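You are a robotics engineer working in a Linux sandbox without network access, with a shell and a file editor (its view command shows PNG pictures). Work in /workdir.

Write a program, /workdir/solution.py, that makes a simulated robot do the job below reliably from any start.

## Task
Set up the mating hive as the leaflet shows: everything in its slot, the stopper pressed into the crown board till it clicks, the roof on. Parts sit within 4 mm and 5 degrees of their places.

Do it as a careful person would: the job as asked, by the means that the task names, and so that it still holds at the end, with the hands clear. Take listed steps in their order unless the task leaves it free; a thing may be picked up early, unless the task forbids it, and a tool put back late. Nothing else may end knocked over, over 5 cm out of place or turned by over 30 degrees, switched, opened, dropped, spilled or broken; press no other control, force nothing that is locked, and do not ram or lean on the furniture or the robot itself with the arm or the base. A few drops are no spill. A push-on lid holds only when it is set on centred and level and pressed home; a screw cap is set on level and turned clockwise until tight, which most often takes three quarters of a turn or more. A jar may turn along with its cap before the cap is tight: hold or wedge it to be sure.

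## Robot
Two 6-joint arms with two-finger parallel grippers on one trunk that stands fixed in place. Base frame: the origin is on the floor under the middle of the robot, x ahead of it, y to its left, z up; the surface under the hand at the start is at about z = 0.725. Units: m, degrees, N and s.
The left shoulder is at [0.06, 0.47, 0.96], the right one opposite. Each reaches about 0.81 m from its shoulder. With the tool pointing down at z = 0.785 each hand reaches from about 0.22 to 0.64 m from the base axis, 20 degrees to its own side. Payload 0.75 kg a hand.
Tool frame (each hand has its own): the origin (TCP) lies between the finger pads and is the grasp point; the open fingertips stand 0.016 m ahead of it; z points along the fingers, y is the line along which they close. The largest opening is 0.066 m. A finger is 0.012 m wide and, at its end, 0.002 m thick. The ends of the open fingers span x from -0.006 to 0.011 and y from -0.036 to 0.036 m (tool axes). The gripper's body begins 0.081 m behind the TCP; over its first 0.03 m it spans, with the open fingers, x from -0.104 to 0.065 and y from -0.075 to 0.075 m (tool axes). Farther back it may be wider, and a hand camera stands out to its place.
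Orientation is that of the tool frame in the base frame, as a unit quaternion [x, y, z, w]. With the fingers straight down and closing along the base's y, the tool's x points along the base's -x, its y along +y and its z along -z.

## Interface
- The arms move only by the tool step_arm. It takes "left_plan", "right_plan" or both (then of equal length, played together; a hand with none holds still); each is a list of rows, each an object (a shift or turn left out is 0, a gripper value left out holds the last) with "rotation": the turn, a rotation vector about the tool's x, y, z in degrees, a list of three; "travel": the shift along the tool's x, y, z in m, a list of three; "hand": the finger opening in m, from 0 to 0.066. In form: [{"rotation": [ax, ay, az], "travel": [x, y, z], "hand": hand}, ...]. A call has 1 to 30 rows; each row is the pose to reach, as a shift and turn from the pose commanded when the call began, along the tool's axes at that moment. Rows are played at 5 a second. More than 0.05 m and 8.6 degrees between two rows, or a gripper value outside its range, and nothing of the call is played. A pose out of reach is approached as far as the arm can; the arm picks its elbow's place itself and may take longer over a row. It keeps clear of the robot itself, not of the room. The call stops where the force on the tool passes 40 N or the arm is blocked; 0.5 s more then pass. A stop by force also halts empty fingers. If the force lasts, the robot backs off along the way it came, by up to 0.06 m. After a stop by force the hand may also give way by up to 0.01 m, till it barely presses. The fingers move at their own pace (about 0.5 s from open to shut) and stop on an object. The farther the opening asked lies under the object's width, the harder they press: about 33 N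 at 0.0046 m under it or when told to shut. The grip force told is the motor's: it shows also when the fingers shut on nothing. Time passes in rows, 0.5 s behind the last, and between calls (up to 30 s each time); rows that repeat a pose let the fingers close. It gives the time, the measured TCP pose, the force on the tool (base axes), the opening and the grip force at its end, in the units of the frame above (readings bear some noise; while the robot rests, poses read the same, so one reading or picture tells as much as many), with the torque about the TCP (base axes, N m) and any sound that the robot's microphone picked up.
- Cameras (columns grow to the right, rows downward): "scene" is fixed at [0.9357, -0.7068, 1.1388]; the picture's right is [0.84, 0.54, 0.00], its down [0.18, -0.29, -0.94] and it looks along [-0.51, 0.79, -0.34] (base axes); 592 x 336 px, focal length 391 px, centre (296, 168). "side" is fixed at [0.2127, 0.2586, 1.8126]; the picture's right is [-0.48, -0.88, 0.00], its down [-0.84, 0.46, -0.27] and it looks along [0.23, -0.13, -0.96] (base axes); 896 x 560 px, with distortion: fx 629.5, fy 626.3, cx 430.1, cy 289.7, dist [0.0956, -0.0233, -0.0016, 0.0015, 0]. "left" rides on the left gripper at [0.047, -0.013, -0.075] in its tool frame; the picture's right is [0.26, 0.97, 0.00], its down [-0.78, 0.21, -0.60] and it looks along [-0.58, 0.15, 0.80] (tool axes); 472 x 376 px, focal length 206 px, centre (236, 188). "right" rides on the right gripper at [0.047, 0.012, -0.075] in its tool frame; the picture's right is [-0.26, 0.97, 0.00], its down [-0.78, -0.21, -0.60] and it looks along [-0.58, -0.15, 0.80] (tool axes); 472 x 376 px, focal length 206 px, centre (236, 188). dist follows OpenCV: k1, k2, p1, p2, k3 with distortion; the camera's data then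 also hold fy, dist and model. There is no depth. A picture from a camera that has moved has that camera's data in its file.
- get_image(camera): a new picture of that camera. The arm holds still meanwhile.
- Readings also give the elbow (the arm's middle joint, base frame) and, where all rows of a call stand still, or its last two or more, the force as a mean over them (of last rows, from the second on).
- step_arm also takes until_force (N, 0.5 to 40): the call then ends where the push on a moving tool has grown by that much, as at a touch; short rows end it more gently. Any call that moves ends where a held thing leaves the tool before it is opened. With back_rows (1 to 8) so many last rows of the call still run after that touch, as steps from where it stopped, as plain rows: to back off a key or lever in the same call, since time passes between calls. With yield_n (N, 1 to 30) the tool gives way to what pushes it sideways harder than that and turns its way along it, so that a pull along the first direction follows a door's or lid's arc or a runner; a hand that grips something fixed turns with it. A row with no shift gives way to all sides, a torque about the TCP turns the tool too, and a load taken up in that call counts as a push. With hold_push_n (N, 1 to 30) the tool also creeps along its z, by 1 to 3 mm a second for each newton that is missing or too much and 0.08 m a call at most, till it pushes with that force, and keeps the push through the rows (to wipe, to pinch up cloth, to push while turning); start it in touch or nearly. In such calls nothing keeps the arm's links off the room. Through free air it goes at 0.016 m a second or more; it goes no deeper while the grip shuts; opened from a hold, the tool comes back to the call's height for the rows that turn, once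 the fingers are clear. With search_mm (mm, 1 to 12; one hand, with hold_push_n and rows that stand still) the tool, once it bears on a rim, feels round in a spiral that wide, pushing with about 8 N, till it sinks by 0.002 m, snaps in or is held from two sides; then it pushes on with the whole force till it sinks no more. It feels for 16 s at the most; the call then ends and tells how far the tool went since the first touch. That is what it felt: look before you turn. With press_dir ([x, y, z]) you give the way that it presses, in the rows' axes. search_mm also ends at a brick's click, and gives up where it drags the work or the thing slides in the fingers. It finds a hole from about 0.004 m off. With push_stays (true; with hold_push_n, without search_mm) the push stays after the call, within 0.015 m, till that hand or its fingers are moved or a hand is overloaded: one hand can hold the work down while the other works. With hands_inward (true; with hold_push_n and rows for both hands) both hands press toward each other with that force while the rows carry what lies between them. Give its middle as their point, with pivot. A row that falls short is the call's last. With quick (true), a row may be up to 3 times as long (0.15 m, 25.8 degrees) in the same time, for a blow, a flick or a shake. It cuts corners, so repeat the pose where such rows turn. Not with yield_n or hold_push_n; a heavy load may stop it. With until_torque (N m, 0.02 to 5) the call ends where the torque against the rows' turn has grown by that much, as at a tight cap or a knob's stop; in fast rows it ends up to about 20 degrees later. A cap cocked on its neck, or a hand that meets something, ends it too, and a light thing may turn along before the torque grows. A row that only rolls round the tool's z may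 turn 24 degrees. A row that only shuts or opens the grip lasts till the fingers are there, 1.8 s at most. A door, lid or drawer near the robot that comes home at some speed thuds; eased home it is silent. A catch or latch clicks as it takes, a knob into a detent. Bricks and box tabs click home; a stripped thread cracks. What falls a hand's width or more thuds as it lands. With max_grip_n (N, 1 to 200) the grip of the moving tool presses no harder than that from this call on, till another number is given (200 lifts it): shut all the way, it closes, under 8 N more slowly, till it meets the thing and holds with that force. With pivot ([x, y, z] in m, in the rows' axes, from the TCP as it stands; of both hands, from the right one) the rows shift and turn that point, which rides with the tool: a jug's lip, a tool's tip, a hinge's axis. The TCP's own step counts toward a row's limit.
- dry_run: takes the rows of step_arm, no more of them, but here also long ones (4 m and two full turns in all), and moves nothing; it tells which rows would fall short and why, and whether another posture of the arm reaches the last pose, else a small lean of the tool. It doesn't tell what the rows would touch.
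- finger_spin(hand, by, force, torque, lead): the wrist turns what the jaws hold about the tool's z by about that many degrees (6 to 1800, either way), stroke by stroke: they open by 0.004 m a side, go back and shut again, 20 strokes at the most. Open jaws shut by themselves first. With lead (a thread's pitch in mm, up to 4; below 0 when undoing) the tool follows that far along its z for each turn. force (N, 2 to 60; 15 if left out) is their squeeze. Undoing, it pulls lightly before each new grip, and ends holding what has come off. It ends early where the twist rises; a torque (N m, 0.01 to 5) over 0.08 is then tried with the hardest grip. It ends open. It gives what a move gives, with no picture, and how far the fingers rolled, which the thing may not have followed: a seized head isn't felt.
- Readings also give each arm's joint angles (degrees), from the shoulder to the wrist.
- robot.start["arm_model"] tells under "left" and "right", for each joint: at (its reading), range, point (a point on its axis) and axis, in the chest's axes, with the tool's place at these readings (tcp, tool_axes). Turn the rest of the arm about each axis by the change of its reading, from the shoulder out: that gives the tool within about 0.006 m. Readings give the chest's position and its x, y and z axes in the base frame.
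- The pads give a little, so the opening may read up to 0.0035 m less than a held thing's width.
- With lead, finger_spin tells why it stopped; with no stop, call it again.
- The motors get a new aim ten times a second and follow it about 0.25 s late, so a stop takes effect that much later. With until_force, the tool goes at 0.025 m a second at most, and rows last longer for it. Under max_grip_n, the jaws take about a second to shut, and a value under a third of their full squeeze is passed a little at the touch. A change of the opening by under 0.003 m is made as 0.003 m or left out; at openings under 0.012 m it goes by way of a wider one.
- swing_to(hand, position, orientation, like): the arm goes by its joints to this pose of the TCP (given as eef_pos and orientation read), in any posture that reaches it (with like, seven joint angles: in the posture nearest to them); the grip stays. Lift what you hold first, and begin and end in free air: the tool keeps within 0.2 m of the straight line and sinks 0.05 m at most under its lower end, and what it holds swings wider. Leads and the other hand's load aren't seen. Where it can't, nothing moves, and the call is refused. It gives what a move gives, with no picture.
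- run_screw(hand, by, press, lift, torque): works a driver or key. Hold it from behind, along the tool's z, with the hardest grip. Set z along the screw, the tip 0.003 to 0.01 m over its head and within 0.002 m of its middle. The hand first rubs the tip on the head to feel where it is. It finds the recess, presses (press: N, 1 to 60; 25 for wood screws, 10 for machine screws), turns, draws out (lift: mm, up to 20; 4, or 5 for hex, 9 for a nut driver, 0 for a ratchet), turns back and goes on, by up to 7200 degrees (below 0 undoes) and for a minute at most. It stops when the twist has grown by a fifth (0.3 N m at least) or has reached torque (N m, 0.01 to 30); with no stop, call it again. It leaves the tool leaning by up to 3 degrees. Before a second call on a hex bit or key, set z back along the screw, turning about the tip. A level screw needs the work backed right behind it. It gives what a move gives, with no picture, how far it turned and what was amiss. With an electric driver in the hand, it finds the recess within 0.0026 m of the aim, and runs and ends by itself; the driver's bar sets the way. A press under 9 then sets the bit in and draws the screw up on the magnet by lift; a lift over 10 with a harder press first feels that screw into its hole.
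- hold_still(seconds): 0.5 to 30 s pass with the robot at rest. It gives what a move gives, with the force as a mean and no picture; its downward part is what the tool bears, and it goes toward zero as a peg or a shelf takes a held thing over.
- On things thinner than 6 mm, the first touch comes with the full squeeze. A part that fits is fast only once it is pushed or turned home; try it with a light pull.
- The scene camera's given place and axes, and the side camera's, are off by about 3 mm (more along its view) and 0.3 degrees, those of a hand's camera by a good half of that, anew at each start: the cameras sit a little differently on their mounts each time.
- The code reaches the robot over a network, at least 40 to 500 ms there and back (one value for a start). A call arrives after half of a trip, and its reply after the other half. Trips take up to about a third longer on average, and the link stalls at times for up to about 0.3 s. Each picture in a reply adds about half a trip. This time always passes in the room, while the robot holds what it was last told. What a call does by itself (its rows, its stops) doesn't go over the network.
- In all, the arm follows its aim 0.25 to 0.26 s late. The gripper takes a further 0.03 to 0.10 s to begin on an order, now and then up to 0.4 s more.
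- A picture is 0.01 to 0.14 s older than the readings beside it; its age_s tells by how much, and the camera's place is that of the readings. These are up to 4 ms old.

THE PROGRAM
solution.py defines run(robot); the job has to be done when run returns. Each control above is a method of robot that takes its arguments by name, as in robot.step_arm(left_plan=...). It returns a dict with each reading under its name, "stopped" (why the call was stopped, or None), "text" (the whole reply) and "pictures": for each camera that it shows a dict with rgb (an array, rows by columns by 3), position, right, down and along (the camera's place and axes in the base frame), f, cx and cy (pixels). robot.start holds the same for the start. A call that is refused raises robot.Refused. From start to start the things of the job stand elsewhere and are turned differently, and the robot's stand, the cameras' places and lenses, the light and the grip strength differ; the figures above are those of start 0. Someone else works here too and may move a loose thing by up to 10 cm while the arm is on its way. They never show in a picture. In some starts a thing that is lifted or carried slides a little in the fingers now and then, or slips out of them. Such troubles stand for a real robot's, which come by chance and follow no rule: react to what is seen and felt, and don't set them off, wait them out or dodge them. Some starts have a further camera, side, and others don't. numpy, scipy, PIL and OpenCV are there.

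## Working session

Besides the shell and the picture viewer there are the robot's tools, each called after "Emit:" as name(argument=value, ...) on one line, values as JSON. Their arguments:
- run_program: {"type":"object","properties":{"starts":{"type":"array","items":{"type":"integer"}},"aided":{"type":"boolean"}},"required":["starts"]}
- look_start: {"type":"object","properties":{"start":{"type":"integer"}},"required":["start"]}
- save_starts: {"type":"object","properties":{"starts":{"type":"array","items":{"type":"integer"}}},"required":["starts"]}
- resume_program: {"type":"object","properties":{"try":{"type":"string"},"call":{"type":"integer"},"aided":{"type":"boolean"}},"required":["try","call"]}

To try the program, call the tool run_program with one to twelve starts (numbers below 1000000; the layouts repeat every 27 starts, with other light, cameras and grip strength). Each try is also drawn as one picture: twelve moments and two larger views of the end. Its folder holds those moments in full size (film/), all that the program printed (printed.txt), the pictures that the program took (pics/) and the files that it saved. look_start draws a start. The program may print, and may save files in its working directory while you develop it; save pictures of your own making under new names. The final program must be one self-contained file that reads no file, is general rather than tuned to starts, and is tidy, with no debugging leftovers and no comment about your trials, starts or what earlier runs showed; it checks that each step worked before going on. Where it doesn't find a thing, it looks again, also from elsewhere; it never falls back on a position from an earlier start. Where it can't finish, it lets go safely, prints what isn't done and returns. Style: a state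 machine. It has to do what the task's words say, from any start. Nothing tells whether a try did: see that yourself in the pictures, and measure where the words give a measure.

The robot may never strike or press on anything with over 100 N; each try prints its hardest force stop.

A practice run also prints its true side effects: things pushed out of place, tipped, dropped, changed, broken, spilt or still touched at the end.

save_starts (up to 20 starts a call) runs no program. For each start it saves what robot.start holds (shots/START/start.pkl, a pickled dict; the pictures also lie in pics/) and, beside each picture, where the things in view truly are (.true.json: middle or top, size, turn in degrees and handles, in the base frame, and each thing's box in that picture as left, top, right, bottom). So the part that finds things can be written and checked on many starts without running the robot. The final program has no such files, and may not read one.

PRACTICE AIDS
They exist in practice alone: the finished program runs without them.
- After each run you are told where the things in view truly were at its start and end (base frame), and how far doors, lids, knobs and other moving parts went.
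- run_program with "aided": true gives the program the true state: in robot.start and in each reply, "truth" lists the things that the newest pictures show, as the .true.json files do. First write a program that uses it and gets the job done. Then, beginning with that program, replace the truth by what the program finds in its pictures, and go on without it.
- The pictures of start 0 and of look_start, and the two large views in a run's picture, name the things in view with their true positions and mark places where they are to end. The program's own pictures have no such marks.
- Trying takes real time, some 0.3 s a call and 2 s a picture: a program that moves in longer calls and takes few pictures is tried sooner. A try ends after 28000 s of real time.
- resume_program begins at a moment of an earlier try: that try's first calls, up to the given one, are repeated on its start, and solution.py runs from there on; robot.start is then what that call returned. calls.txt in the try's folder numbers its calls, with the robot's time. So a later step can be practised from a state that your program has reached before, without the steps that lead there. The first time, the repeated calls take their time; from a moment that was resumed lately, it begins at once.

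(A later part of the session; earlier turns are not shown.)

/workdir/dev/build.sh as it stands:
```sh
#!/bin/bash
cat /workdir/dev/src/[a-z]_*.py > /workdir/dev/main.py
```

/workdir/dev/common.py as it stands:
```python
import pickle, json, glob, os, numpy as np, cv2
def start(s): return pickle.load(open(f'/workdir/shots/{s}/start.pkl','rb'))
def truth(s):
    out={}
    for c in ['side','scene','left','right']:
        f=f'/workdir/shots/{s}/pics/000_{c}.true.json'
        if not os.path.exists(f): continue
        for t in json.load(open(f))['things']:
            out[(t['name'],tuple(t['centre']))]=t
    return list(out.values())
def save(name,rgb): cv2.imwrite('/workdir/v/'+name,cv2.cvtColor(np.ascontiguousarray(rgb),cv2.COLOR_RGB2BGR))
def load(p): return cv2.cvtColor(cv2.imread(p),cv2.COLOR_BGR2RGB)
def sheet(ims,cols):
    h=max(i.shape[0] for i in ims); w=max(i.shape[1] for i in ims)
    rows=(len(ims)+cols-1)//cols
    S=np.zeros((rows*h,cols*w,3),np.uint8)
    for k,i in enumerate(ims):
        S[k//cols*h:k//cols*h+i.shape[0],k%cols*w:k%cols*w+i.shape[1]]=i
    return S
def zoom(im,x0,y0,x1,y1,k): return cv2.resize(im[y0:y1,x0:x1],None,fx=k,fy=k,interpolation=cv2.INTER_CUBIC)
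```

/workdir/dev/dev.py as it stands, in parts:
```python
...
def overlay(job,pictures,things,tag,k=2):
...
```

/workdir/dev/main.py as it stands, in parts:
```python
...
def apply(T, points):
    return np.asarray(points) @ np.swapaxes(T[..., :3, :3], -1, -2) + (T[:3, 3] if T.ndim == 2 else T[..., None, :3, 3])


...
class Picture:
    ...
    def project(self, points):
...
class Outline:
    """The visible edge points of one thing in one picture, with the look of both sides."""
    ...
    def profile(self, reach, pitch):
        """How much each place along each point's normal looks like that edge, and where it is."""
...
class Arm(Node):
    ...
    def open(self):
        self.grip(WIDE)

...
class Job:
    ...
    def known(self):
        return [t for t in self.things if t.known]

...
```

```bash
cd /workdir/dev/src; cat h_job.py; cat ../dev.py ../show.py
```

```text
# ------------------------------------------------------------------ the job

# Tool poses for looking the table over with the left hand: x, y, z, turn and tilt.
SURVEY = [(0.44, 0.2, 1.06, -20, 0), (0.36, 0.42, 1.06, -80, 0), (0.54, 0.42, 1.05, -100, 12), (0.29, 0.27, 1.07, 15, 0)]
SECOND_SURVEY = [(0.3, 0.14, 1.0, -50, 0), (0.58, 0.2, 1.04, -45, -15), (0.5, 0.48, 1.0, 20, 0), (0.3, 0.5, 1.0, 60, 0)]
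SEEN = 0.24


class Job:
    """The state machine. Each state is a method that returns the next state."""

    def __init__(self, robot):
        self.robot, self.belief, self.rng = robot, Belief(), np.random.default_rng(0)
        self.arms = [Arm(side, robot, self.belief, self.call) for side in ("left", "right")]
        self.hive, self.parts = make_hive(), make_parts()
        self.slide, excluder, feeder, *frames, crown, self.stopper, roof = self.parts
        self.rack = Thing("frame holder", RACK, HALF_TURN)
        for part, x in zip((*frames, excluder), (*RACK_SLOTS, RACK_END_SLOT)):
            part.parent, part.T = self.rack, shift(x, 0, 12)
        self.large = [self.hive, roof, Thing("leaflet", LEAFLET, rests=(rx(-28),)), self.rack, crown, feeder]
        self.small = [Thing("slide holder", HOLDER, (EYE, rz(90))), self.slide, self.stopper]
        self.things = [*self.large, *self.small, excluder, *frames]
        for thing in self.things:
            self.belief.reset(thing, thing.doubt())
        self.planner = Planner(self.arms, self.hive, self.things, self.rng)
        self.part = self.arm = self.plan = None
        self.troubles, self.stations = 0, 0

    def run(self):
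        state = self.survey
        while state:
            try:
                state = state()
            except (Trouble, self.robot.Refused) as trouble:
                print("Trouble:", trouble)
                self.troubles += 1
                state = self.recover if self.troubles < 6 else None

    def call(self, name, **arguments):
        reply = getattr(self.robot, name)(**arguments)
        if name != "get_image":
            for arm in self.arms:
                arm.sense(reply)
        return reply

    # -------------------------------------------------------------- seeing

    def known(self):
        return [t for t in self.things if t.known]

    def family(self, thing):
        return [t for t in self.things if t.rides_on(thing)]

    def photo(self, arm):
        return arm.picture(self.planner.other(arm))

    def match(self, pictures, things):
        """Refines the belief by the pictures. Returns those things that don't show where they should."""
        before, results = self.belief.save(), []
        for size, penalty in ((0, 0), (3, 2.5)):
            for thing in things:
                self.belief.loosen(thing, thing.doubt(size))
            for arm in self.arms:
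                self.belief.loosen(arm, np.eye(6) * math.radians(0.1 * size))
            fit = Fit(self.belief, pictures, things, self.known(), tries=2)
            results.append((fit.merit - penalty, fit, self.belief.save()))
            self.belief.restore(before)
        _, self.fit, after = max(results, key=lambda result: result[0])
        lost = [t for t in things if self.fit.due[t] > 12 and self.fit.share[t] < SEEN]
        rest = [t for t in things if t not in lost]
        if not lost:
            self.belief.restore(after)
            self.fit.keep()
        elif rest:
            lost += self.match(pictures, rest)
        return lost

    def observe(self, arms, things):
        """Looks at the things with the arms' cameras; they have to be about where they are thought to be."""
        lost = self.match([self.photo(arm) for arm in arms], things)
        for thing in lost:
            thing.known = False
        if lost:
            raise Trouble("not where it was: " + ", ".join(t.name for t in lost))

    def spot(self, thing, pictures):
        """Searches the pictures for a thing, together with what rides on it."""
        family = self.family(thing)
        others = [t for t in self.known() if t not in family]
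        hull = outermost(np.vstack([apply(inv(thing.world) @ t.world, t.shape.hull) for t in family]))
        hunt = Hunt(pictures, hull, set().union(*(t.shape.materials for t in family)), others, self.rng)
        guesses = hunt.best(thing.rests) + (hunt.best(thing.rests, True, 2) if thing is self.slide else [])
        before, results = self.belief.save(), []
        for guess, T in product(guesses, thing.turns):
            thing.parent, thing.T = None, guess @ T
            self.belief.reset(thing, thing.doubt(6 if len(pictures) == 1 else 4))
            views = sorted(pictures, key=lambda p: -p.shows(p.project(apply(thing.T, hull))).mean()
                           / np.linalg.norm(p.camera.world[:3, 3] - thing.centre()))[:3]
            fit = Fit(self.belief, views, family, others + family, tries=1, reach=12)
            due = sum(fit.due.values())
            if due > 10 and sum(fit.share[t] * fit.due[t] for t in family) > (SEEN + 0.08) * due:
                results.append((fit.merit, fit, self.belief.save()))
            self.belief.restore(before)
        if results:
            _, self.fit, after = max(results, key=lambda result: result[0])
            self.belief.restore(after)
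            self.fit.keep()
            for member in family:
                member.known = True
        return bool(results)

    def look_round(self, views):
        """Looks from each view with each empty hand, and finds what is not known yet."""
        pictures = []
        for arm in self.arms:
            if arm.load:
                continue
            arm.open()
            for x, y, z, turned, tilt in views:
                if self.go(arm, pose((x, y * arm.mirror, z)) @ rz(turned * arm.mirror) @ ry(tilt) @ DOWN, must=False):
                    pictures.append(self.photo(arm))
                    for thing in self.match(pictures[-1:], self.known()) if self.known() else ():
                        thing.known = False
                    for thing in self.large:
                        if not thing.known:
                            self.spot(thing, pictures[-1:])
            self.park(arm)
        for thing in self.things:
            if not thing.known:
                self.spot(thing, pictures)

    # -------------------------------------------------------------- moving

    def go(self, arm, T, must=True):
        """Takes the tool to a pose through free air."""
        other, goal = self.planner.other(arm), joints_for(arm.shoulder, T)
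        chain = self.planner.route(arm, goal) if leeway(arm.shoulder, T) > -2 else None
        if chain is None and leeway(arm.shoulder, T) > -2 and np.abs(other.q - other.home).max() > 8 and not other.load:
            self.park(other)
            chain = self.planner.route(arm, goal)
        if chain is None and must:
            raise Trouble(f"no free way for the {arm.name} arm")
        if chain is not None:
            arm.travel(chain)
        return chain is not None

    def park(self, arm):
        chain = self.planner.route(arm, arm.home) if np.abs(arm.q - arm.home).max() > 8 else None
        if chain:
            arm.travel(chain)

    def make_way(self, arm, tools):
        """Parks the other arm if it stands near any of the poses that this tool will take."""
        other = self.planner.other(arm)
        busy = [arm.boxes(q) for q in joints_for(arm.shoulder, np.array(tools))]
        if not other.load and other.boxes().gaps(EYE, sum(busy[1:], busy[0]), 0.07)[0] < 0.06:
            self.park(other)

    def rise(self, arm):
        """Lifts the tool straight up till it is well clear of everything."""
        poses = np.array([shift(z=h) @ arm.T for h in range(0, 150, 10)])
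        poses = poses[np.cumprod(leeway(arm.shoulder, poses) > min(2, leeway(arm.shoulder, arm.T) - 1)) > 0]
        gaps = arm.hand().gaps(poses, self.planner.room(arm), 0.024)
        k = (gaps - np.arange(len(gaps)) * 1e-5).argmax()
        if k > 2:
            arm.glide(poses[2], pace=0.006)
        if k:
            arm.glide(poses[k])

    def lower(self, arm, T, points):
        """Moves the tool to a pose by short steps. False if something holds it up."""
        start, step = arm.T, step_between(arm.T, T)
        count = int(np.linalg.norm(step[:3]) / 0.022) + 1
        for k in range(count):
            goal, bias = start @ step_pose(step * (k + 1) / count), arm.bias.copy()
            for _ in range(3):
                arm.glide(goal, pace=0.007, learn=0.6)
                if arm.miss(goal, points) < 1.0 * MM:
                    break
            if (arm.T - goal)[:3, 3] @ unit((start - T)[:3, 3]) > 1.8 * MM:
                arm.bias = bias
                return False
        return True

    # -------------------------------------------------------------- taking and letting go

    def take(self, arm, thing, grip):
        """Looks, closes in and grips the thing."""
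        def tool(back=0):
            return thing.world @ grip.T @ shift(z=-back)

        giver = thing.parent if isinstance(thing.parent, Arm) else None
        eyes, near = [arm, giver] if giver else [arm], [t for t in (thing, thing.parent) if t in self.things]
        self.make_way(arm, [tool(), tool(120), shift(z=RISE) @ tool()])
        arm.open()
        for back in (120, 85):
            if gripper(WIDE).gaps(tool(back), self.planner.room(), 0.03)[0] > 0.02 and self.go(arm, tool(back), must=False):
                self.observe(eyes, near if giver else [t for t in self.known() if t in near or self.is_near(t, thing)])
                break
        arm.grip(grip.opening)
        self.go(arm, tool(BACK_OFF))
        for _ in range(3):
            self.observe(eyes, near)
            off = arm.miss(tool(BACK_OFF))
            arm.settle(tool(BACK_OFF))
            if off < 4 * MM:
                break
        if not self.lower(arm, tool(), FINGERTIPS):
            arm.glide(tool(BACK_OFF))
            raise Trouble(f"the fingers met something on their way to the {thing.name}")
        arm.settle(tool(), 1.0 * MM)
        arm.grip(0)
        if not max(0.3 * grip.width, grip.width - 0.012) < arm.width < grip.width + 0.006:
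            arm.grip(grip.opening)
            arm.glide(arm.T @ shift(z=-BACK_OFF))
            raise Trouble(f"the {thing.name} is not between the fingers")
        if giver:
            giver.load = None
            giver.grip(WIDE)
            giver.glide(giver.T @ shift(z=-2 * BACK_OFF))
        thing.parent, thing.T = arm, inv(grip.T)
        arm.hold(thing)
        self.belief.reset(thing, thing.doubt())

    @staticmethod
    def is_near(one, two):
        return np.linalg.norm(one.centre() - two.centre()) < 0.22

    def let_go(self, arm, parent):
        """Opens a little, backs out and rises. The thing then rides on the parent, or on the table."""
        thing = arm.load
        arm.mass = 0
        arm.glide(arm.T, learn=0)
        thing.parent, thing.T = parent, inv(parent.world if parent else EYE) @ thing.world
        if parent is None:
            thing.T = laid_down(thing)
        arm.load = None
        arm.grip(min(arm.width + (RELEASE if parent else 3 * RELEASE), WIDE))
        self.belief.reset(thing, thing.doubt())
        arm.glide(arm.T @ shift(z=-BACK_OFF), pace=0.008)
        self.rise(arm)

    def put_down(self, arm, T):
        """Stands the held thing on the table at a pose that lies just below it."""
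        tool = T @ inv(arm.load.T)
        arm.settle(shift(z=8) @ tool, 2 * MM)
        arm.glide(shift(z=-2) @ tool, pace=0.004, learn=0)
        self.let_go(arm, None)

    # -------------------------------------------------------------- the states

    def survey(self):
        for views in (SURVEY, SECOND_SURVEY):
            if not all(t.known for t in self.things):
                self.look_round(views)
        missing = [t.name for t in (self.hive, *self.parts) if not t.known]
        if missing:
            raise Trouble("not found: " + ", ".join(missing))
        return self.choose

    def choose(self):
        left = [p for p in self.parts if not p.placed]
        if not left:
            return self.finish
        self.part = left[0]
        self.plan = self.planner.plan(self.part)
        if len(left) == len(self.parts) and not self.stations or self.plan.cost > 11 and self.stations < 5:
            self.stations += 1
            self.carry = self.planner.station(left)
            if self.carry:
                return self.station
        if np.isinf(self.plan.cost):
            raise Trouble(f"no way to take the {self.part.name}")
        return self.pick

    def station(self):
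        _, arm, grip, way = self.carry
        print("Standing the hive within reach")
        self.make_way(arm, way[::4] @ grip.T)
        self.take(arm, self.hive, grip)
        arm.mass = sum(t.mass for t in self.family(self.hive))
        arm.glide(way[1] @ grip.T, pace=0.006)
        arm.settle(way[1] @ grip.T, 3 * MM)
        arm.follow(joints_for(arm.shoulder, way[2:-1] @ grip.T), learn=0.5)
        self.observe([arm], [self.hive])
        self.put_down(arm, way[-1])
        self.inspect(arm, [self.hive])
        return self.choose

    def inspect(self, arm, things):
        """Looks at things from a good viewpoint."""
        arm.open()
        view = self.planner.viewpoint(arm, [(t.shape, t.world) for t in things], things[0].centre(),
                                      self.planner.room() + self.planner.other(arm).boxes())
        if view is not None:
            self.go(arm, view, must=False)
        self.observe([arm], things)

    def pick(self):
        print("Taking the", self.part.name)
        self.arm = self.plan.arm
        self.take(self.arm, self.part, self.plan.grip)
        self.rise(self.arm)
        return self.decide

    def decide(self):
        """Chooses, by how the part lies in the fingers, between seating it, passing it on and laying it down."""
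        arm, part = self.arm, self.part
        self.belief.loosen(part, part.doubt())
        self.observe([arm], [part])
        self.goal = self.planner.goal_for(arm, part, arm.width)
        if self.goal is not None:
            return self.seat
        place = self.planner.place_costs(part, self.hive.world[None], self.planner.room(part, self.hive))[0].min(1)
        held = Grip(inv(part.T), arm.width, min(arm.width + 0.012, WIDE), 0, False)
        self.passing = self.planner.handover(arm, part, held, place[self.arms.index(self.planner.other(arm))])
        return self.hand_over if np.isfinite(self.passing[0]) else self.set_aside

    def hand_over(self):
        print("Passing it to the other hand")
        giver, (_, grip, meeting) = self.arm, self.passing
        self.make_way(giver, [meeting @ inv(self.part.T)])
        self.go(giver, meeting @ inv(self.part.T))
        self.take(self.planner.other(giver), self.part, grip)
        self.arm = self.planner.other(giver)
        return self.decide

    def set_aside(self):
        print("Laying it where it is easier to take")
        spot = self.planner.aside(self.arm, self.part, self.arm.width)
        if spot is None:
            raise Trouble(f"no place to lay the {self.part.name}")
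        self.go(self.arm, shift(z=40) @ spot @ inv(self.part.T))
        self.put_down(self.arm, spot)
        self.inspect(self.arm, [self.part])
        return self.choose

    def watch(self, tools):
        """Sets the free hand where its camera sees the part go in. Returns the arms that look."""
        arm, part, other = self.arm, self.part, self.planner.other(self.arm)
        room = self.planner.room(part)
        for T in tools:
            room += arm.boxes(joints_for(arm.shoulder, T))
        gate = self.hive.world @ part.stops[2] @ self.goal
        room += part.shape.solid.moved(gate) + part.shape.solid.moved(self.hive.world @ part.stops[0] @ self.goal)
        view = self.planner.viewpoint(other, [(part.shape, gate), (HIVE, self.hive.world)], apply(gate, part.shape.middle), room)
        other.open()
        if view is not None and (other.miss(view) < MM or self.go(other, view, must=False)):
            return [arm, other]
        self.park(other)
        return [arm]

    def seat(self):
        """Lines the part up by sight at each stop, and lowers it to its goal."""
        arm, part, hive = self.arm, self.part, self.hive
        points = apply(part.T, part.shape.hull)

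        def tool(stop):
            return hive.world @ stop @ self.goal @ inv(part.T)

        self.eyes = self.watch([tool(stop) for stop in (part.stops[0], part.stops[2], EYE)])
        self.go(arm, tool(part.stops[0]))
        k, hitches, looks = 0, 0, 0
        while k < len(part.stops):
            self.belief.loosen(part, part.doubt(0.3))
            self.belief.loosen(hive, hive.doubt(0.2))
            self.observe(self.eyes, [part, hive])
            off = apply(inv(hive.world) @ part.world, part.shape.hull) - apply(part.stops[k] @ self.goal, part.shape.hull)
            looks += 1
            if k > 1 and off[:, 2].max() > 2.2 * MM:
                hitches += 1
                if hitches > 5:
                    raise Trouble(f"the {part.name} does not go in")
                k, looks = k - 1, 0
                arm.glide(tool(part.stops[k]), learn=0)
                arm.settle(tool(part.stops[k]), 0.5 * MM, points)
                continue
            arm.settle(tool(part.stops[k]), (1.5 if k == 0 else 0.5) * MM, points)
            if np.abs(off[:, :2]).max() < (5 if k == 0 else 1.2) * MM or looks > 3:
                k, looks = k + 1, 0
                self.lower(arm, tool(part.stops[k] if k < len(part.stops) else EYE), points)
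        return self.press if part is self.stopper else self.leave

    def press(self):
        reply = self.call("step_arm", **{self.arm.name + "_plan": [{}] * 25}, hold_push_n=25,
                          press_dir=(self.arm.T[:3, :3].T @ -Z).tolist())
        print(reply["text"])
        self.arm.lose_aim()
        return self.leave

    def leave(self):
        arm, part = self.arm, self.part
        self.let_go(arm, self.hive)
        arm.open()
        self.observe(self.eyes, [part, self.hive])
        part.placed = True
        return self.choose

    def recover(self):
        return None

    def finish(self):
        for arm in self.arms:
            self.park(arm)
        print("Done")


def laid_down(thing):
    """The nearest pose in which a thing rests on the table."""
    rest = max(thing.rests, key=lambda R: R[2, :3] @ thing.T[2, :3])
    flat = thing.T[:3, :3] @ rest[:3, :3].T
    T = rz(math.degrees(math.atan2(flat[1, 0] - flat[0, 1], flat[0, 0] + flat[1, 1]))) @ rest
    T[:3, 3] = apply(thing.T, thing.shape.middle) - apply(T, thing.shape.middle)
    T[2, 3] += TABLE - apply(T, thing.shape.hull)[:, 2].min()
    return T


def run(robot):
    Job(robot).run()
"""Development harness: logs, overlays, replay."""
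import sys, os, time, pickle, traceback, zlib
sys.path.insert(0,'/workdir/dev')
import main
from main import *
from world import true_pose, NAMES
np.set_printoptions(precision=2,suppress=True,linewidth=200)
class Logged:
    def __init__(s,r):
        s.r=r; s.start=r.start; s.Refused=r.Refused; s.n=0; s.clock=0; s.truth={}; s.f=open('log.pkl','wb'); s.put('start',{},r.start)
    def put(s,name,a,rep):
        pickle.dump((name,a,rep),s.f); s.f.flush()
        if isinstance(rep,dict):
            s.clock=rep.get('clock',s.clock)
            if rep.get('truth'): s.truth=rep['truth']
    def __getattr__(s,name):
        def f(**a):
            try: rep=getattr(s.r,name)(**a)
            except s.Refused as e: s.put(name,a,str(e)); raise
            s.n+=1; s.put(name,a,rep)
            if name!='get_image':
                extra=[l for l in rep['text'].split('\n') if l.strip() and not l.startswith(('clock','left_','right_','chest','left joints allow','right joints allow'))]
                if extra: print('   [%d] %s'%(s.n,' | '.join(extra)[:400]))
            return rep
        return f
def read_log(run):
    f=open(f'/workdir/runs/{run}/log.pkl','rb'); out=[]
    while True:
        try: out.append(pickle.load(f))
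        except EOFError: return out
class Replay:
    class Refused(Exception): pass
    def __init__(s,run): s.L=read_log(run); s.start=s.L[0][2]; s.i=0; s.n=0; s.clock=0; s.truth={}
    def __getattr__(s,name):
        def f(**a):
            s.i+=1
            if s.i>=len(s.L): raise SystemExit('end of log')
            n,b,rep=s.L[s.i]
            if n!=name or set(a)!=set(b) and name!='get_image' or a.get('camera')!=b.get('camera'): raise SystemExit(f'diverged at {s.i}: {name} {list(a)} vs {n} {list(b)}')
            if isinstance(rep,str): raise s.Refused(rep)
            s.n+=1; s.clock=rep.get('clock',s.clock)
            if rep.get('truth'): s.truth=rep['truth']
            return rep
        return f
def overlay(job,pictures,things,tag,k=2):
    ims=[]
    for p in pictures[:4]:
        im=cv2.resize(p.rgb,None,fx=k,fy=k,interpolation=cv2.INTER_CUBIC)
        for t in things:
            o=Outline(p,t,job.known()+[t],900)
            for u in (p.project(apply(t.world,o.points))+.5)*k-.5 if len(o.points) else (): im[int(round(u[1])),int(round(u[0]))]=(255,0,255)
        ims.append(im)
    os.makedirs('ov',exist_ok=True); cv2.imwrite(f'ov/{job.robot.n:04d}_{tag}.jpg',np.hstack(ims)[...,::-1],[1,88])
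def short(t): return t.name.replace('comb frame ','fr').split()[-1][:6]
def vs_truth(job,things):
    out=[]
    for t in things:
        c=[u for u in job.robot.truth or () if t.name.startswith(u['name'])]
        if c and t.name!='leaflet':
            u=min(c,key=lambda u:np.linalg.norm(u['centre']-t.centre())); T=t.world
            out.append('%s%s y%+.0f t%.0f/%.0f'%(short(t),((t.centre()-u['centre'])*1000).round(0),(math.degrees(math.atan2(T[1,0],T[0,0]))-u['yaw']+90)%180-90,math.degrees(math.acos(min(1,T[2,2]))),u['tilt']))
    return ' '.join(out)
class Dev(Job):
    def say(s,*a): print('%4d %5.0fs'%(s.robot.n,s.robot.clock),*a,flush=True)
    depth=0
    def match(s,pictures,things):
        t0=time.process_time(); s.depth+=1; lost=super().match(pictures,things); s.depth-=1
        if s.depth: return lost
        f=s.fit; txt=' '.join('%s %.2f/%.0f'%(short(t),f.share[t],f.due[t]) for t in f.things if f.due[t]>1)
        held=[t for t in things if t in s.parts and (isinstance(t.parent,Arm) or t.parent is s.hive) and s.hive in things and t is s.part]
        for t in held:
            g=min(t.goals,key=lambda g:angle_between(g,inv(s.hive.world)@t.world)); e=step_between(g,inv(s.hive.world)@t.world)
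            txt+=' | off %s %s'%((g[:3,:3]@e[:3]*1000).round(1),np.degrees(g[:3,:3]@e[3:]).round(1))
        s.say('match',''.join(p.camera.arm.name[0] for p in pictures),txt,'LOST '+str([t.name for t in lost]) if lost else '','%.1fs'%(time.process_time()-t0),vs_truth(s,things[:2]))
        overlay(s,pictures,things,'m'); return lost
    def spot(s,thing,pictures):
        t0=time.process_time(); ok=super().spot(thing,pictures)
        if ok or len(pictures)>1: s.say('spot',thing.name,len(pictures),ok,'%.2f/%.0f'%(s.fit.share[thing],s.fit.due[thing]) if ok else '',thing.centre().round(3),'%.1fs'%(time.process_time()-t0),vs_truth(s,[thing]) if ok else '')
        if ok: overlay(s,list({p:0 for p,t in s.fit.pairs}),s.family(thing),'s'+short(thing))
        return ok
    def lower(s,arm,T,points):
        ok=super().lower(arm,T,points)
        s.say('   lower',ok,((arm.T-T)[:3,3]*1000).round(1),'miss %.1f'%(arm.miss(T,points)*1000),'F',arm.force); return ok
    def take(s,arm,thing,grip):
        T=thing.world@grip.T
        s.say('take',arm.name,thing.name,'tilt %.0f'%math.degrees(math.acos(np.clip(-T[2,2],-1,1))),'q',joints_for(arm.shoulder,T).round(0),'w %.1f'%(grip.width*1000)); super().take(arm,thing,grip); s.say('   width %.1f'%(arm.width*1000))
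    def choose(s):
        if not getattr(s,'told',0): s.told=1; s.say('ALL',vs_truth(s,s.known()),[a.error for a in s.arms])
        return super().choose()
def run(robot):
    t0=time.time(); r=Logged(robot); job=Dev(r)
    try: job.run()
    except Exception: traceback.print_exc(file=sys.stdout)
    job.say('END placed',[short(p) for p in job.parts if p.placed],'troubles',job.troubles,'real %.0fs'%(time.time()-t0))
if __name__=='__main__':
    os.makedirs('/tmp/rp',exist_ok=True); os.chdir('/tmp/rp'); job=Dev(Replay(sys.argv[1])); job.run()
import sys,glob,cv2,numpy as np
from common import sheet
run=glob.glob(f'/workdir/runs/{sys.argv[1]}*')[0] if sys.argv[1]!='rp' else '/tmp/rp'
ims=[]
for n in sys.argv[2:]:
    for f in sorted(glob.glob(f'{run}/ov/{int(n.split("_")[0]):04d}{"_"+n.split("_")[1] if "_" in n else ""}*')):
        im=cv2.imread(f)
        for k in range(0,im.shape[1],944):
            i=im[:,k:k+944].copy(); cv2.putText(i,f.split('/')[-1][:-4],(5,740),0,.8,(0,255,0),2); ims.append(i)
S=sheet(ims,2 if len(ims)<=4 else 3)
if len(ims)>4: S=cv2.resize(S,None,fx=2/3,fy=2/3,interpolation=cv2.INTER_AREA)
cv2.imwrite('/workdir/v/a.png',S)
```

View /workdir/start0/pics/000_side.png

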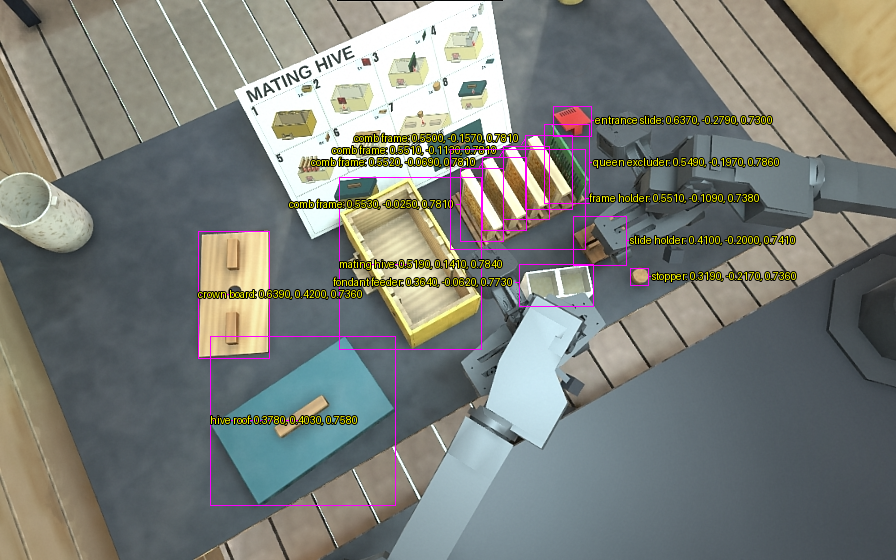

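```bash
cd /workdir; ls v | head -50; ls runs/013_start7 runs/013_start7/ov | head -80; cat runs/013_start7/printed.txt | cut -c1-260 | head -120; cat dev/world.py dev/common.py
```

```text
a.png
a0.png
a13.png
b.png
left_avg.png
right_avg.png
scene.png
side0.png
side12.png
side18.png
side24.png
side6.png
runs/013_start7:
calls.txt
film
film.png
log.pkl
ov
pics
printed.txt
solution.py

runs/013_start7/ov:
0003_sboard.jpg
0005_m.jpg
0005_shive.jpg
0005_sleafle.jpg
0005_sroof.jpg
0007_m.jpg
0007_sholder.jpg
0009_m.jpg
0013_m.jpg
0015_m.jpg
0017_m.jpg
0017_sholder.jpg
0017_sleafle.jpg
0019_m.jpg
0020_sfeeder.jpg
0020_sslide.jpg
0020_sstoppe.jpg
0022_m.jpg
0024_m.jpg
0026_m.jpg
0028_m.jpg
0031_m.jpg
0033_m.jpg
0035_m.jpg
0037_m.jpg
0040_m.jpg
0042_m.jpg
0051_m.jpg
0056_m.jpg
0060_m.jpg
   [2] left joints allow a turn about the tool's z of: [190.0, -160.0]
   3     3s spot crown board 1 True 0.73/270 [0.5  0.34 0.74] 0.2s board[-5.  2.  0.] y+2 t0/0
   [4] left joints allow a turn about the tool's z of: [100.0, -240.0]
   5     9s match l board 0.74/222  0.1s board[-2.  2.  0.] y+0 t0/0
   5     9s spot mating hive 1 True 0.59/407 [0.4  0.02 0.78] 0.4s hive[-6. -2. -0.] y-1 t0/0
   5     9s spot hive roof 1 True 0.57/182 [0.33 0.3  0.76] 0.2s roof[-4. -1. -1.] y-0 t0/0
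   5     9s spot leaflet 1 True 0.39/97 [ 0.84 -0.05  0.86] 0.2s 
   [6] left joints allow a turn about the tool's z of: [80.0, -260.0]
   7    15s match l hive 0.54/424 roof 0.39/124 board 0.71/154 LOST ['leaflet'] 0.5s hive[1. 4. 0.] y+0 t0/0 roof[-3.  3. -1.] y+1 t0/0
   7    15s spot frame holder 1 True 0.40/32 [ 0.45 -0.19  0.74] 1.0s holder[-7. 40. -0.] y+0 t0/0
   [8] left joints allow a turn about the tool's z of: [230.0, -110.0]
   9    23s match l hive 0.64/226 roof 0.59/264 board 0.65/178  0.3s hive[3. 1. 0.] y+1 t0/0 roof[-2.  0. -1.] y+1 t0/0
   [10] left joints allow a turn about the tool's z of: [170.0, -170.0]
   [12] right joints allow a turn about the tool's z of: [160.0, -190.0]
  13    30s match r hive 0.64/304 roof 0.03/4 holder 0.31/251 board 0.50/18 fr1 0.62/159 fr2 0.75/118 fr3 0.79/76 fr4 0.60/172 LOST ['queen excluder'] 1.5s hive[-3.  1. -0.] y-1 t0/0 roof[-3. -1. -1.] y+1 t0/0
   [14] right joints allow a turn about the tool's z of: [240.0, -100.0]
  15    36s match r hive 0.52/285 roof 0.75/55 holder 0.26/150 board 0.57/57 fr1 0.43/103 fr2 0.48/92 fr3 0.50/85 fr4 0.52/82  0.5s hive[-2.  1. -0.] y-0 t0/0 roof[-2.  1. -1.] y+1 t0/0
   [16] right joints allow a turn about the tool's z of: [260.0, -80.0]
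  17    40s match r hive 0.56/326 roof 0.59/52 board 0.57/70 fr1 0.39/111 fr2 0.54/100 fr3 0.71/94 fr4 0.79/89 LOST ['frame holder'] 0.9s hive[-2.  2.  0.] y-0 t0/0 roof[-1.  3. -1.] y+1 t0/0
  17    40s spot leaflet 1 True 0.67/94 [0.69 0.12 0.86] 0.2s 
  17    40s spot frame holder 1 True 0.39/107 [ 0.46 -0.23  0.74] 1.1s holder[-2.  2. -0.] y+0 t0/0
   [18] right joints allow a turn about the tool's z of: [110.0, -230.0]
  19    48s match r hive 0.73/141 holder 0.47/191 exclud 0.64/52 fr1 0.60/58 fr2 0.38/11 fr3 0.55/72 fr4 0.64/126  0.4s hive[-1.  4. -0.] y+0 t0/0 roof[-2.  3. -1.] y+1 t0/0
   [20] right joints allow a turn about the tool's z of: [170.0, -180.0]
  20    52s spot fondant feeder 8 True 0.71/212 [ 0.28 -0.13  0.77] 0.9s feeder[-0.  1.  1.] y+0 t0/0
  20    52s spot slide holder 8 False  [0.   0.   0.02] 1.1s 
  20    52s spot entrance slide 8 True 0.49/171 [ 0.39 -0.39  0.73] 3.6s slide[1. 1. 1.] y+0 t65/64
  20    52s spot stopper 8 True 0.78/46 [ 0.63 -0.2   0.74] 0.7s stoppe[-0.  2. -0.] y-74 t0/0
   [21] left joints allow a turn about the tool's z of: [180.0, -160.0]
  22    62s match l hive 0.74/474 roof 0.62/238 leafle 0.72/95 holder 0.41/14 board 0.68/272 stoppe 0.68/12 exclud 0.35/27 fr1 0.72/109 fr2 0.73/74 fr3 0.84/59 fr4 0.76/51  0.7s hive[-2.  1. -1.] y-0 t0/0 roof[-2.  2. -2.] y+1 t0/0
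   [23] left joints allow a turn about the tool's z of: [160.0, -190.0]
  24    67s match l hive 0.75/236 leafle 0.49/217 holder 0.38/45 fr1 0.75/49 fr2 0.74/39 fr3 0.62/9  0.4s hive[-0.  1. -0.] y-0 t0/0 roof[-1.  1. -2.] y+1 t0/0
   [25] left joints allow a turn about the tool's z of: [190.0, -150.0]
  26    72s match l leafle 0.65/93 board 0.71/156  0.2s hive[ 1. -1. -1.] y-0 t0/0 roof[-1.  0. -2.] y+1 t0/0
   [27] left joints allow a turn about the tool's z of: [230.0, -120.0]
  28    76s match l roof 0.42/76 board 0.63/174  0.3s hive[ 1. -1. -1.] y-0 t0/0 roof[-1. -1. -2.] y+1 t0/0
   [29] left joints allow a turn about the tool's z of: [170.0, -170.0]
   [30] right joints allow a turn about the tool's z of: [160.0, -180.0]
  31    84s match r hive 0.64/376 roof 0.42/5 leafle 0.65/58 holder 0.44/228 board 0.51/98 feeder 0.80/201 slide 0.39/94 exclud 0.59/89 fr1 0.66/132 fr2 0.64/74 fr3 0.53/131 fr4 0.63/148  0.8s hive[-0.  2. -1.] y-0 t0/0 roof[-2.  1. -2.] y+1 t0/0
   [32] right joints allow a turn about the tool's z of: [190.0, -160.0]
  33    90s match r hive 0.68/244 leafle 0.43/191 board 0.49/74 stoppe 0.59/29  0.3s hive[-1.  2. -1.] y-0 t0/0 roof[-2.  1. -2.] y+1 t0/0
   [34] right joints allow a turn about the tool's z of: [150.0, -190.0]
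  35    94s match r holder 0.63/43 stoppe 0.70/23 exclud 0.83/23  0.2s hive[-1.  2. -1.] y-0 t0/0 roof[-2.  1. -2.] y+1 t0/0
   [36] right joints allow a turn about the tool's z of: [110.0, -230.0]
  37    98s match r slide 0.46/51  0.1s hive[-1.  2. -1.] y-0 t0/0 roof[-2.  1. -2.] y+1 t0/0
   [38] right joints allow a turn about the tool's z of: [170.0, -180.0]
  38   102s spot slide holder 8 False  [0.   0.   0.02] 0.8s 
  38   102s ALL hive[-1.  2. -1.] y-0 t0/0 roof[-2.  1. -2.] y+1 t0/0 holder[-0.  0. -0.] y+0 t0/0 board[-2.  0.  2.] y+0 t0/0 feeder[-0.  0.  1.] y-0 t0/0 slide[ 1. -0. -0.] y+0 t65/64 stoppe[1. 1. 0.] y-74 t0/0 exclud[0. 0. 0.] y-0 t3/2 fr1[-1. -1.  2.] y+0 
Taking the entrance slide
  38   102s take right entrance slide tilt 13 q [ 20.  27. 122. -23.  35. -64.] w 50.0
   [39] right joints allow a turn about the tool's z of: [240.0, -110.0]
  40   110s match r holder 0.50/238 slide 0.34/146 exclud 0.64/33 fr2 0.75/126 fr3 0.73/104 fr4 0.74/83  0.3s holder[ 0.  0. -0.] y+0 t0/0 slide[1. 0. 1.] y+0 t63/64
   [41] right joints allow a turn about the tool's z of: [230.0, -110.0]
  42   113s match r slide 0.37/175  0.1s slide[1. 1. 0.] y+0 t64/64
   [43] right joints allow a turn about the tool's z of: [230.0, -110.0]
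   [44] right joints allow a turn about the tool's z of: [230.0, -110.0]
   [45] right joints allow a turn about the tool's z of: [230.0, -110.0]
   [46] right joints allow a turn about the tool's z of: [230.0, -110.0]
   [47] right joints allow a turn about the tool's z of: [230.0, -120.0]
  47   123s    lower True [-0.2  0.8  0.6] miss 1.0 F [-0.2 -1.2  1.5]
   [48] right joints allow a turn about the tool's z of: [230.0, -120.0]
  48   124s    width 48.8
   [49] right joints allow a turn about the tool's z of: [230.0, -110.0]
   [50] right joints allow a turn about the tool's z of: [230.0, -110.0]
  51   129s match r slide 0.41/166  0.1s slide[ 0.  1. -1.] y+0 t64/64
Passing it to the other hand
   [52] right joints allow a turn about the tool's z of: [160.0, -190.0]
   [53] right joints allow a turn about the tool's z of: [50.0, -300.0]
  53   140s take left entrance slide tilt 67 q [-41.   5. 103. -74.  52.  91.] w 16.0
   [54] left joints allow a turn about the tool's z of: [80.0, -260.0]
  56   146s match lr slide 0.25/267  0.1s slide[-2.  1.  1.] y+0 t22/22
   [57] left joints allow a turn about the tool's z of: [80.0, -260.0]
   [58] left joints allow a turn about the tool's z of: [80.0, -260.0]
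  60   150s match lr slide 0.23/288 LOST ['entrance slide'] 0.1s slide[-2.  1.  0.] y+0 t22/22
Trouble: not where it was: entrance slide
  60   150s END placed [] troubles 1 real 86s
import sys; sys.path.insert(0,'/workdir/dev')
from main import *
from common import truth, start, save, sheet
import time
np.set_printoptions(precision=2,suppress=True,linewidth=200)
NAMES={'mating hive':HIVE,'fondant feeder':FEEDER,'comb frame':FRAME,'queen excluder':EXCLUDER,'crown board':CROWN,'hive roof':ROOF,'stopper':STOPPER,'slide holder':HOLDER,'frame holder':RACK,'entrance slide':SLIDE,'leaflet':LEAFLET}
def true_pose(t):
    R=rz(t['yaw'])
    if t['name']=='entrance slide':
        if abs(t['tilt']-64)<2: return pose([*t['centre'][:2],TABLE])@R@shift(0,22,0)@rx(64)
        return pose(t['centre'])@R@rx(t['tilt'])@shift(0,7.3,-28)
    if t['name']=='leaflet': return pose([*t['centre'][:2],TABLE])@R@shift(0,-96,0)@rx(-28)
    T=pose([*t['centre'][:2],t['foot_top_z'][0]])@R
    return T@shift(0,11,0) if t['name']=='mating hive' else T
class FakeRobot:
    def __init__(s,k): s.start=start(k)
def layout(k):
    tr={}
    for kk in (k+27,k):
        if kk<40:
            for t in truth(kk):
                if t['name'] in NAMES and not any(np.linalg.norm(np.subtract(t['centre'],u['centre']))<.015 for u in tr.get(t['name'],[])): tr.setdefault(t['name'],[]).append(t)
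    return tr
def true_world(k):
    B=Belief(); r=FakeRobot(k); arms=[Arm(s,r,B,None) for s in('left','right')]
    hive=make_hive(); parts=make_parts(); things=[hive,*parts,Thing('frame holder',RACK),Thing('slide holder',HOLDER),Thing('leaflet',LEAFLET)]
    tr=layout(k)
    for t in things:
        n=t.name if not t.name.startswith('comb') else 'comb frame'
        if tr.get(n): t.T=true_pose(tr[n].pop(0)); t.known=True
    return Planner(arms,hive,things,np.random.default_rng(0)),parts
def topmap(P,extra=(),k=430):
    im=np.full((int(.75*k),int(1.3*k),3),60,np.uint8)
    def px(p): return np.stack([(.65-p[...,1])*k,(.85-p[...,0])*k],-1).astype(np.int32)
    col={'mating':(230,200,60),'entran':(255,60,60),'queen ':(60,200,90),'fondan':(240,240,240),'comb f':(250,230,180),'crown ':(200,160,110),'stoppe':(255,160,60),'hive r':(60,150,160),'frame ':(130,90,60),'slide ':(170,120,80),'leafle':(200,200,200)}
    for t in sorted([t for t in P.things if t.known],key=lambda t:t.centre()[2]):
        for c in t.boxes().corners(): cv2.fillConvexPoly(im,cv2.convexHull(px(c)),col[t.name[:6]])
    for B in extra:
        for c in B.corners(): cv2.polylines(im,[cv2.convexHull(px(c))],True,(255,0,255),1)
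    for a in P.arms: cv2.circle(im,tuple(map(int,px(a.shoulder))),int(.58*k),(100,100,255),1)
    return im
import pickle, json, glob, os, numpy as np, cv2
def start(s): return pickle.load(open(f'/workdir/shots/{s}/start.pkl','rb'))
def truth(s):
    out={}
    for c in ['side','scene','left','right']:
        f=f'/workdir/shots/{s}/pics/000_{c}.true.json'
        if not os.path.exists(f): continue
        for t in json.load(open(f))['things']:
            out[(t['name'],tuple(t['centre']))]=t
    return list(out.values())
def save(name,rgb): cv2.imwrite('/workdir/v/'+name,cv2.cvtColor(np.ascontiguousarray(rgb),cv2.COLOR_RGB2BGR))
def load(p): return cv2.cvtColor(cv2.imread(p),cv2.COLOR_BGR2RGB)
def sheet(ims,cols):
    h=max(i.shape[0] for i in ims); w=max(i.shape[1] for i in ims)
    rows=(len(ims)+cols-1)//cols
    S=np.zeros((rows*h,cols*w,3),np.uint8)
    for k,i in enumerate(ims):
        S[k//cols*h:k//cols*h+i.shape[0],k%cols*w:k%cols*w+i.shape[1]]=i
    return S
def zoom(im,x0,y0,x1,y1,k): return cv2.resize(im[y0:y1,x0:x1],None,fx=k,fy=k,interpolation=cv2.INTER_CUBIC)
```

```bash
cd /workdir/dev; sed -i "s/'left joints allow','right joints allow'/'left joints allow','right joints allow'/" dev.py; grep -n "joints allow" dev.py | cut -c1-200
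python3 - <<'E'
import re
s=open('/workdir/dev/dev.py').read()
old=s[s.index('def overlay'):s.index('def short')]
new='''def overlay(job,pictures,things,tag,k=2):
    ims=[]; dots=[]
    for p in pictures[:4]:
        im=cv2.resize(p.rgb,None,fx=k,fy=k,interpolation=cv2.INTER_CUBIC)
        for t in things:
            o=Outline(p,t,list(dict.fromkeys(job.known()+[t])),900)
            if not len(o.points): continue
            score,at=o.profile(3.5,0.5); v=(score*np.exp(-0.5*at**2)).max(1)
            for u,x in zip((p.project(apply(t.world,o.points))+.5)*k-.5,v): im[int(round(u[1])),int(round(u[0]))]=(0,255,0) if x>.45 else (0,0,255) if x>.15 else (255,0,255)
        ims.append(im)
    os.makedirs('ov',exist_ok=True); cv2.imwrite(f'ov/{job.robot.n:04d}_{tag}.jpg',np.hstack(ims)[...,::-1],[1,92,cv2.IMWRITE_JPEG_SAMPLING_FACTOR,cv2.IMWRITE_JPEG_SAMPLING_FACTOR_444])
'''
s=s.replace(old,new); open('/workdir/dev/dev.py','w').write(s)
E
./build.sh; time python3 dev.py 013_start7 | tail -5; python3 - <<'E'
import cv2,numpy as np
a=cv2.imread('/tmp/rp/ov/0060_m.jpg'); b=cv2.imread('/tmp/rp/ov/0042_m.jpg'); c=cv2.imread('/tmp/rp/ov/0051_m.jpg')
print(a.shape)
cv2.imwrite('/workdir/v/a.png',np.vstack([a,np.hstack([b,c])]))
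E
```

```text
22:                extra=[l for l in rep['text'].split('\n') if l.strip() and not l.startswith(('clock','left_','right_','chest','left joints allow','right joints allow'))]
Passing it to the other hand
  53   140s take left entrance slide tilt 67 q [-41.   5. 103. -74.  52.  91.] w 16.0
  56   146s match lr slide 0.25/267  0.2s slide[-2.  1.  1.] y+0 t22/22
  60   150s match lr slide 0.23/288 LOST ['entrance slide'] 0.2s slide[-2.  1.  0.] y+0 t22/22
Trouble: not where it was: entrance slide
(752, 1888, 3)
real	0m29.464s
user	0m50.422s
sys	0m0.483s
```

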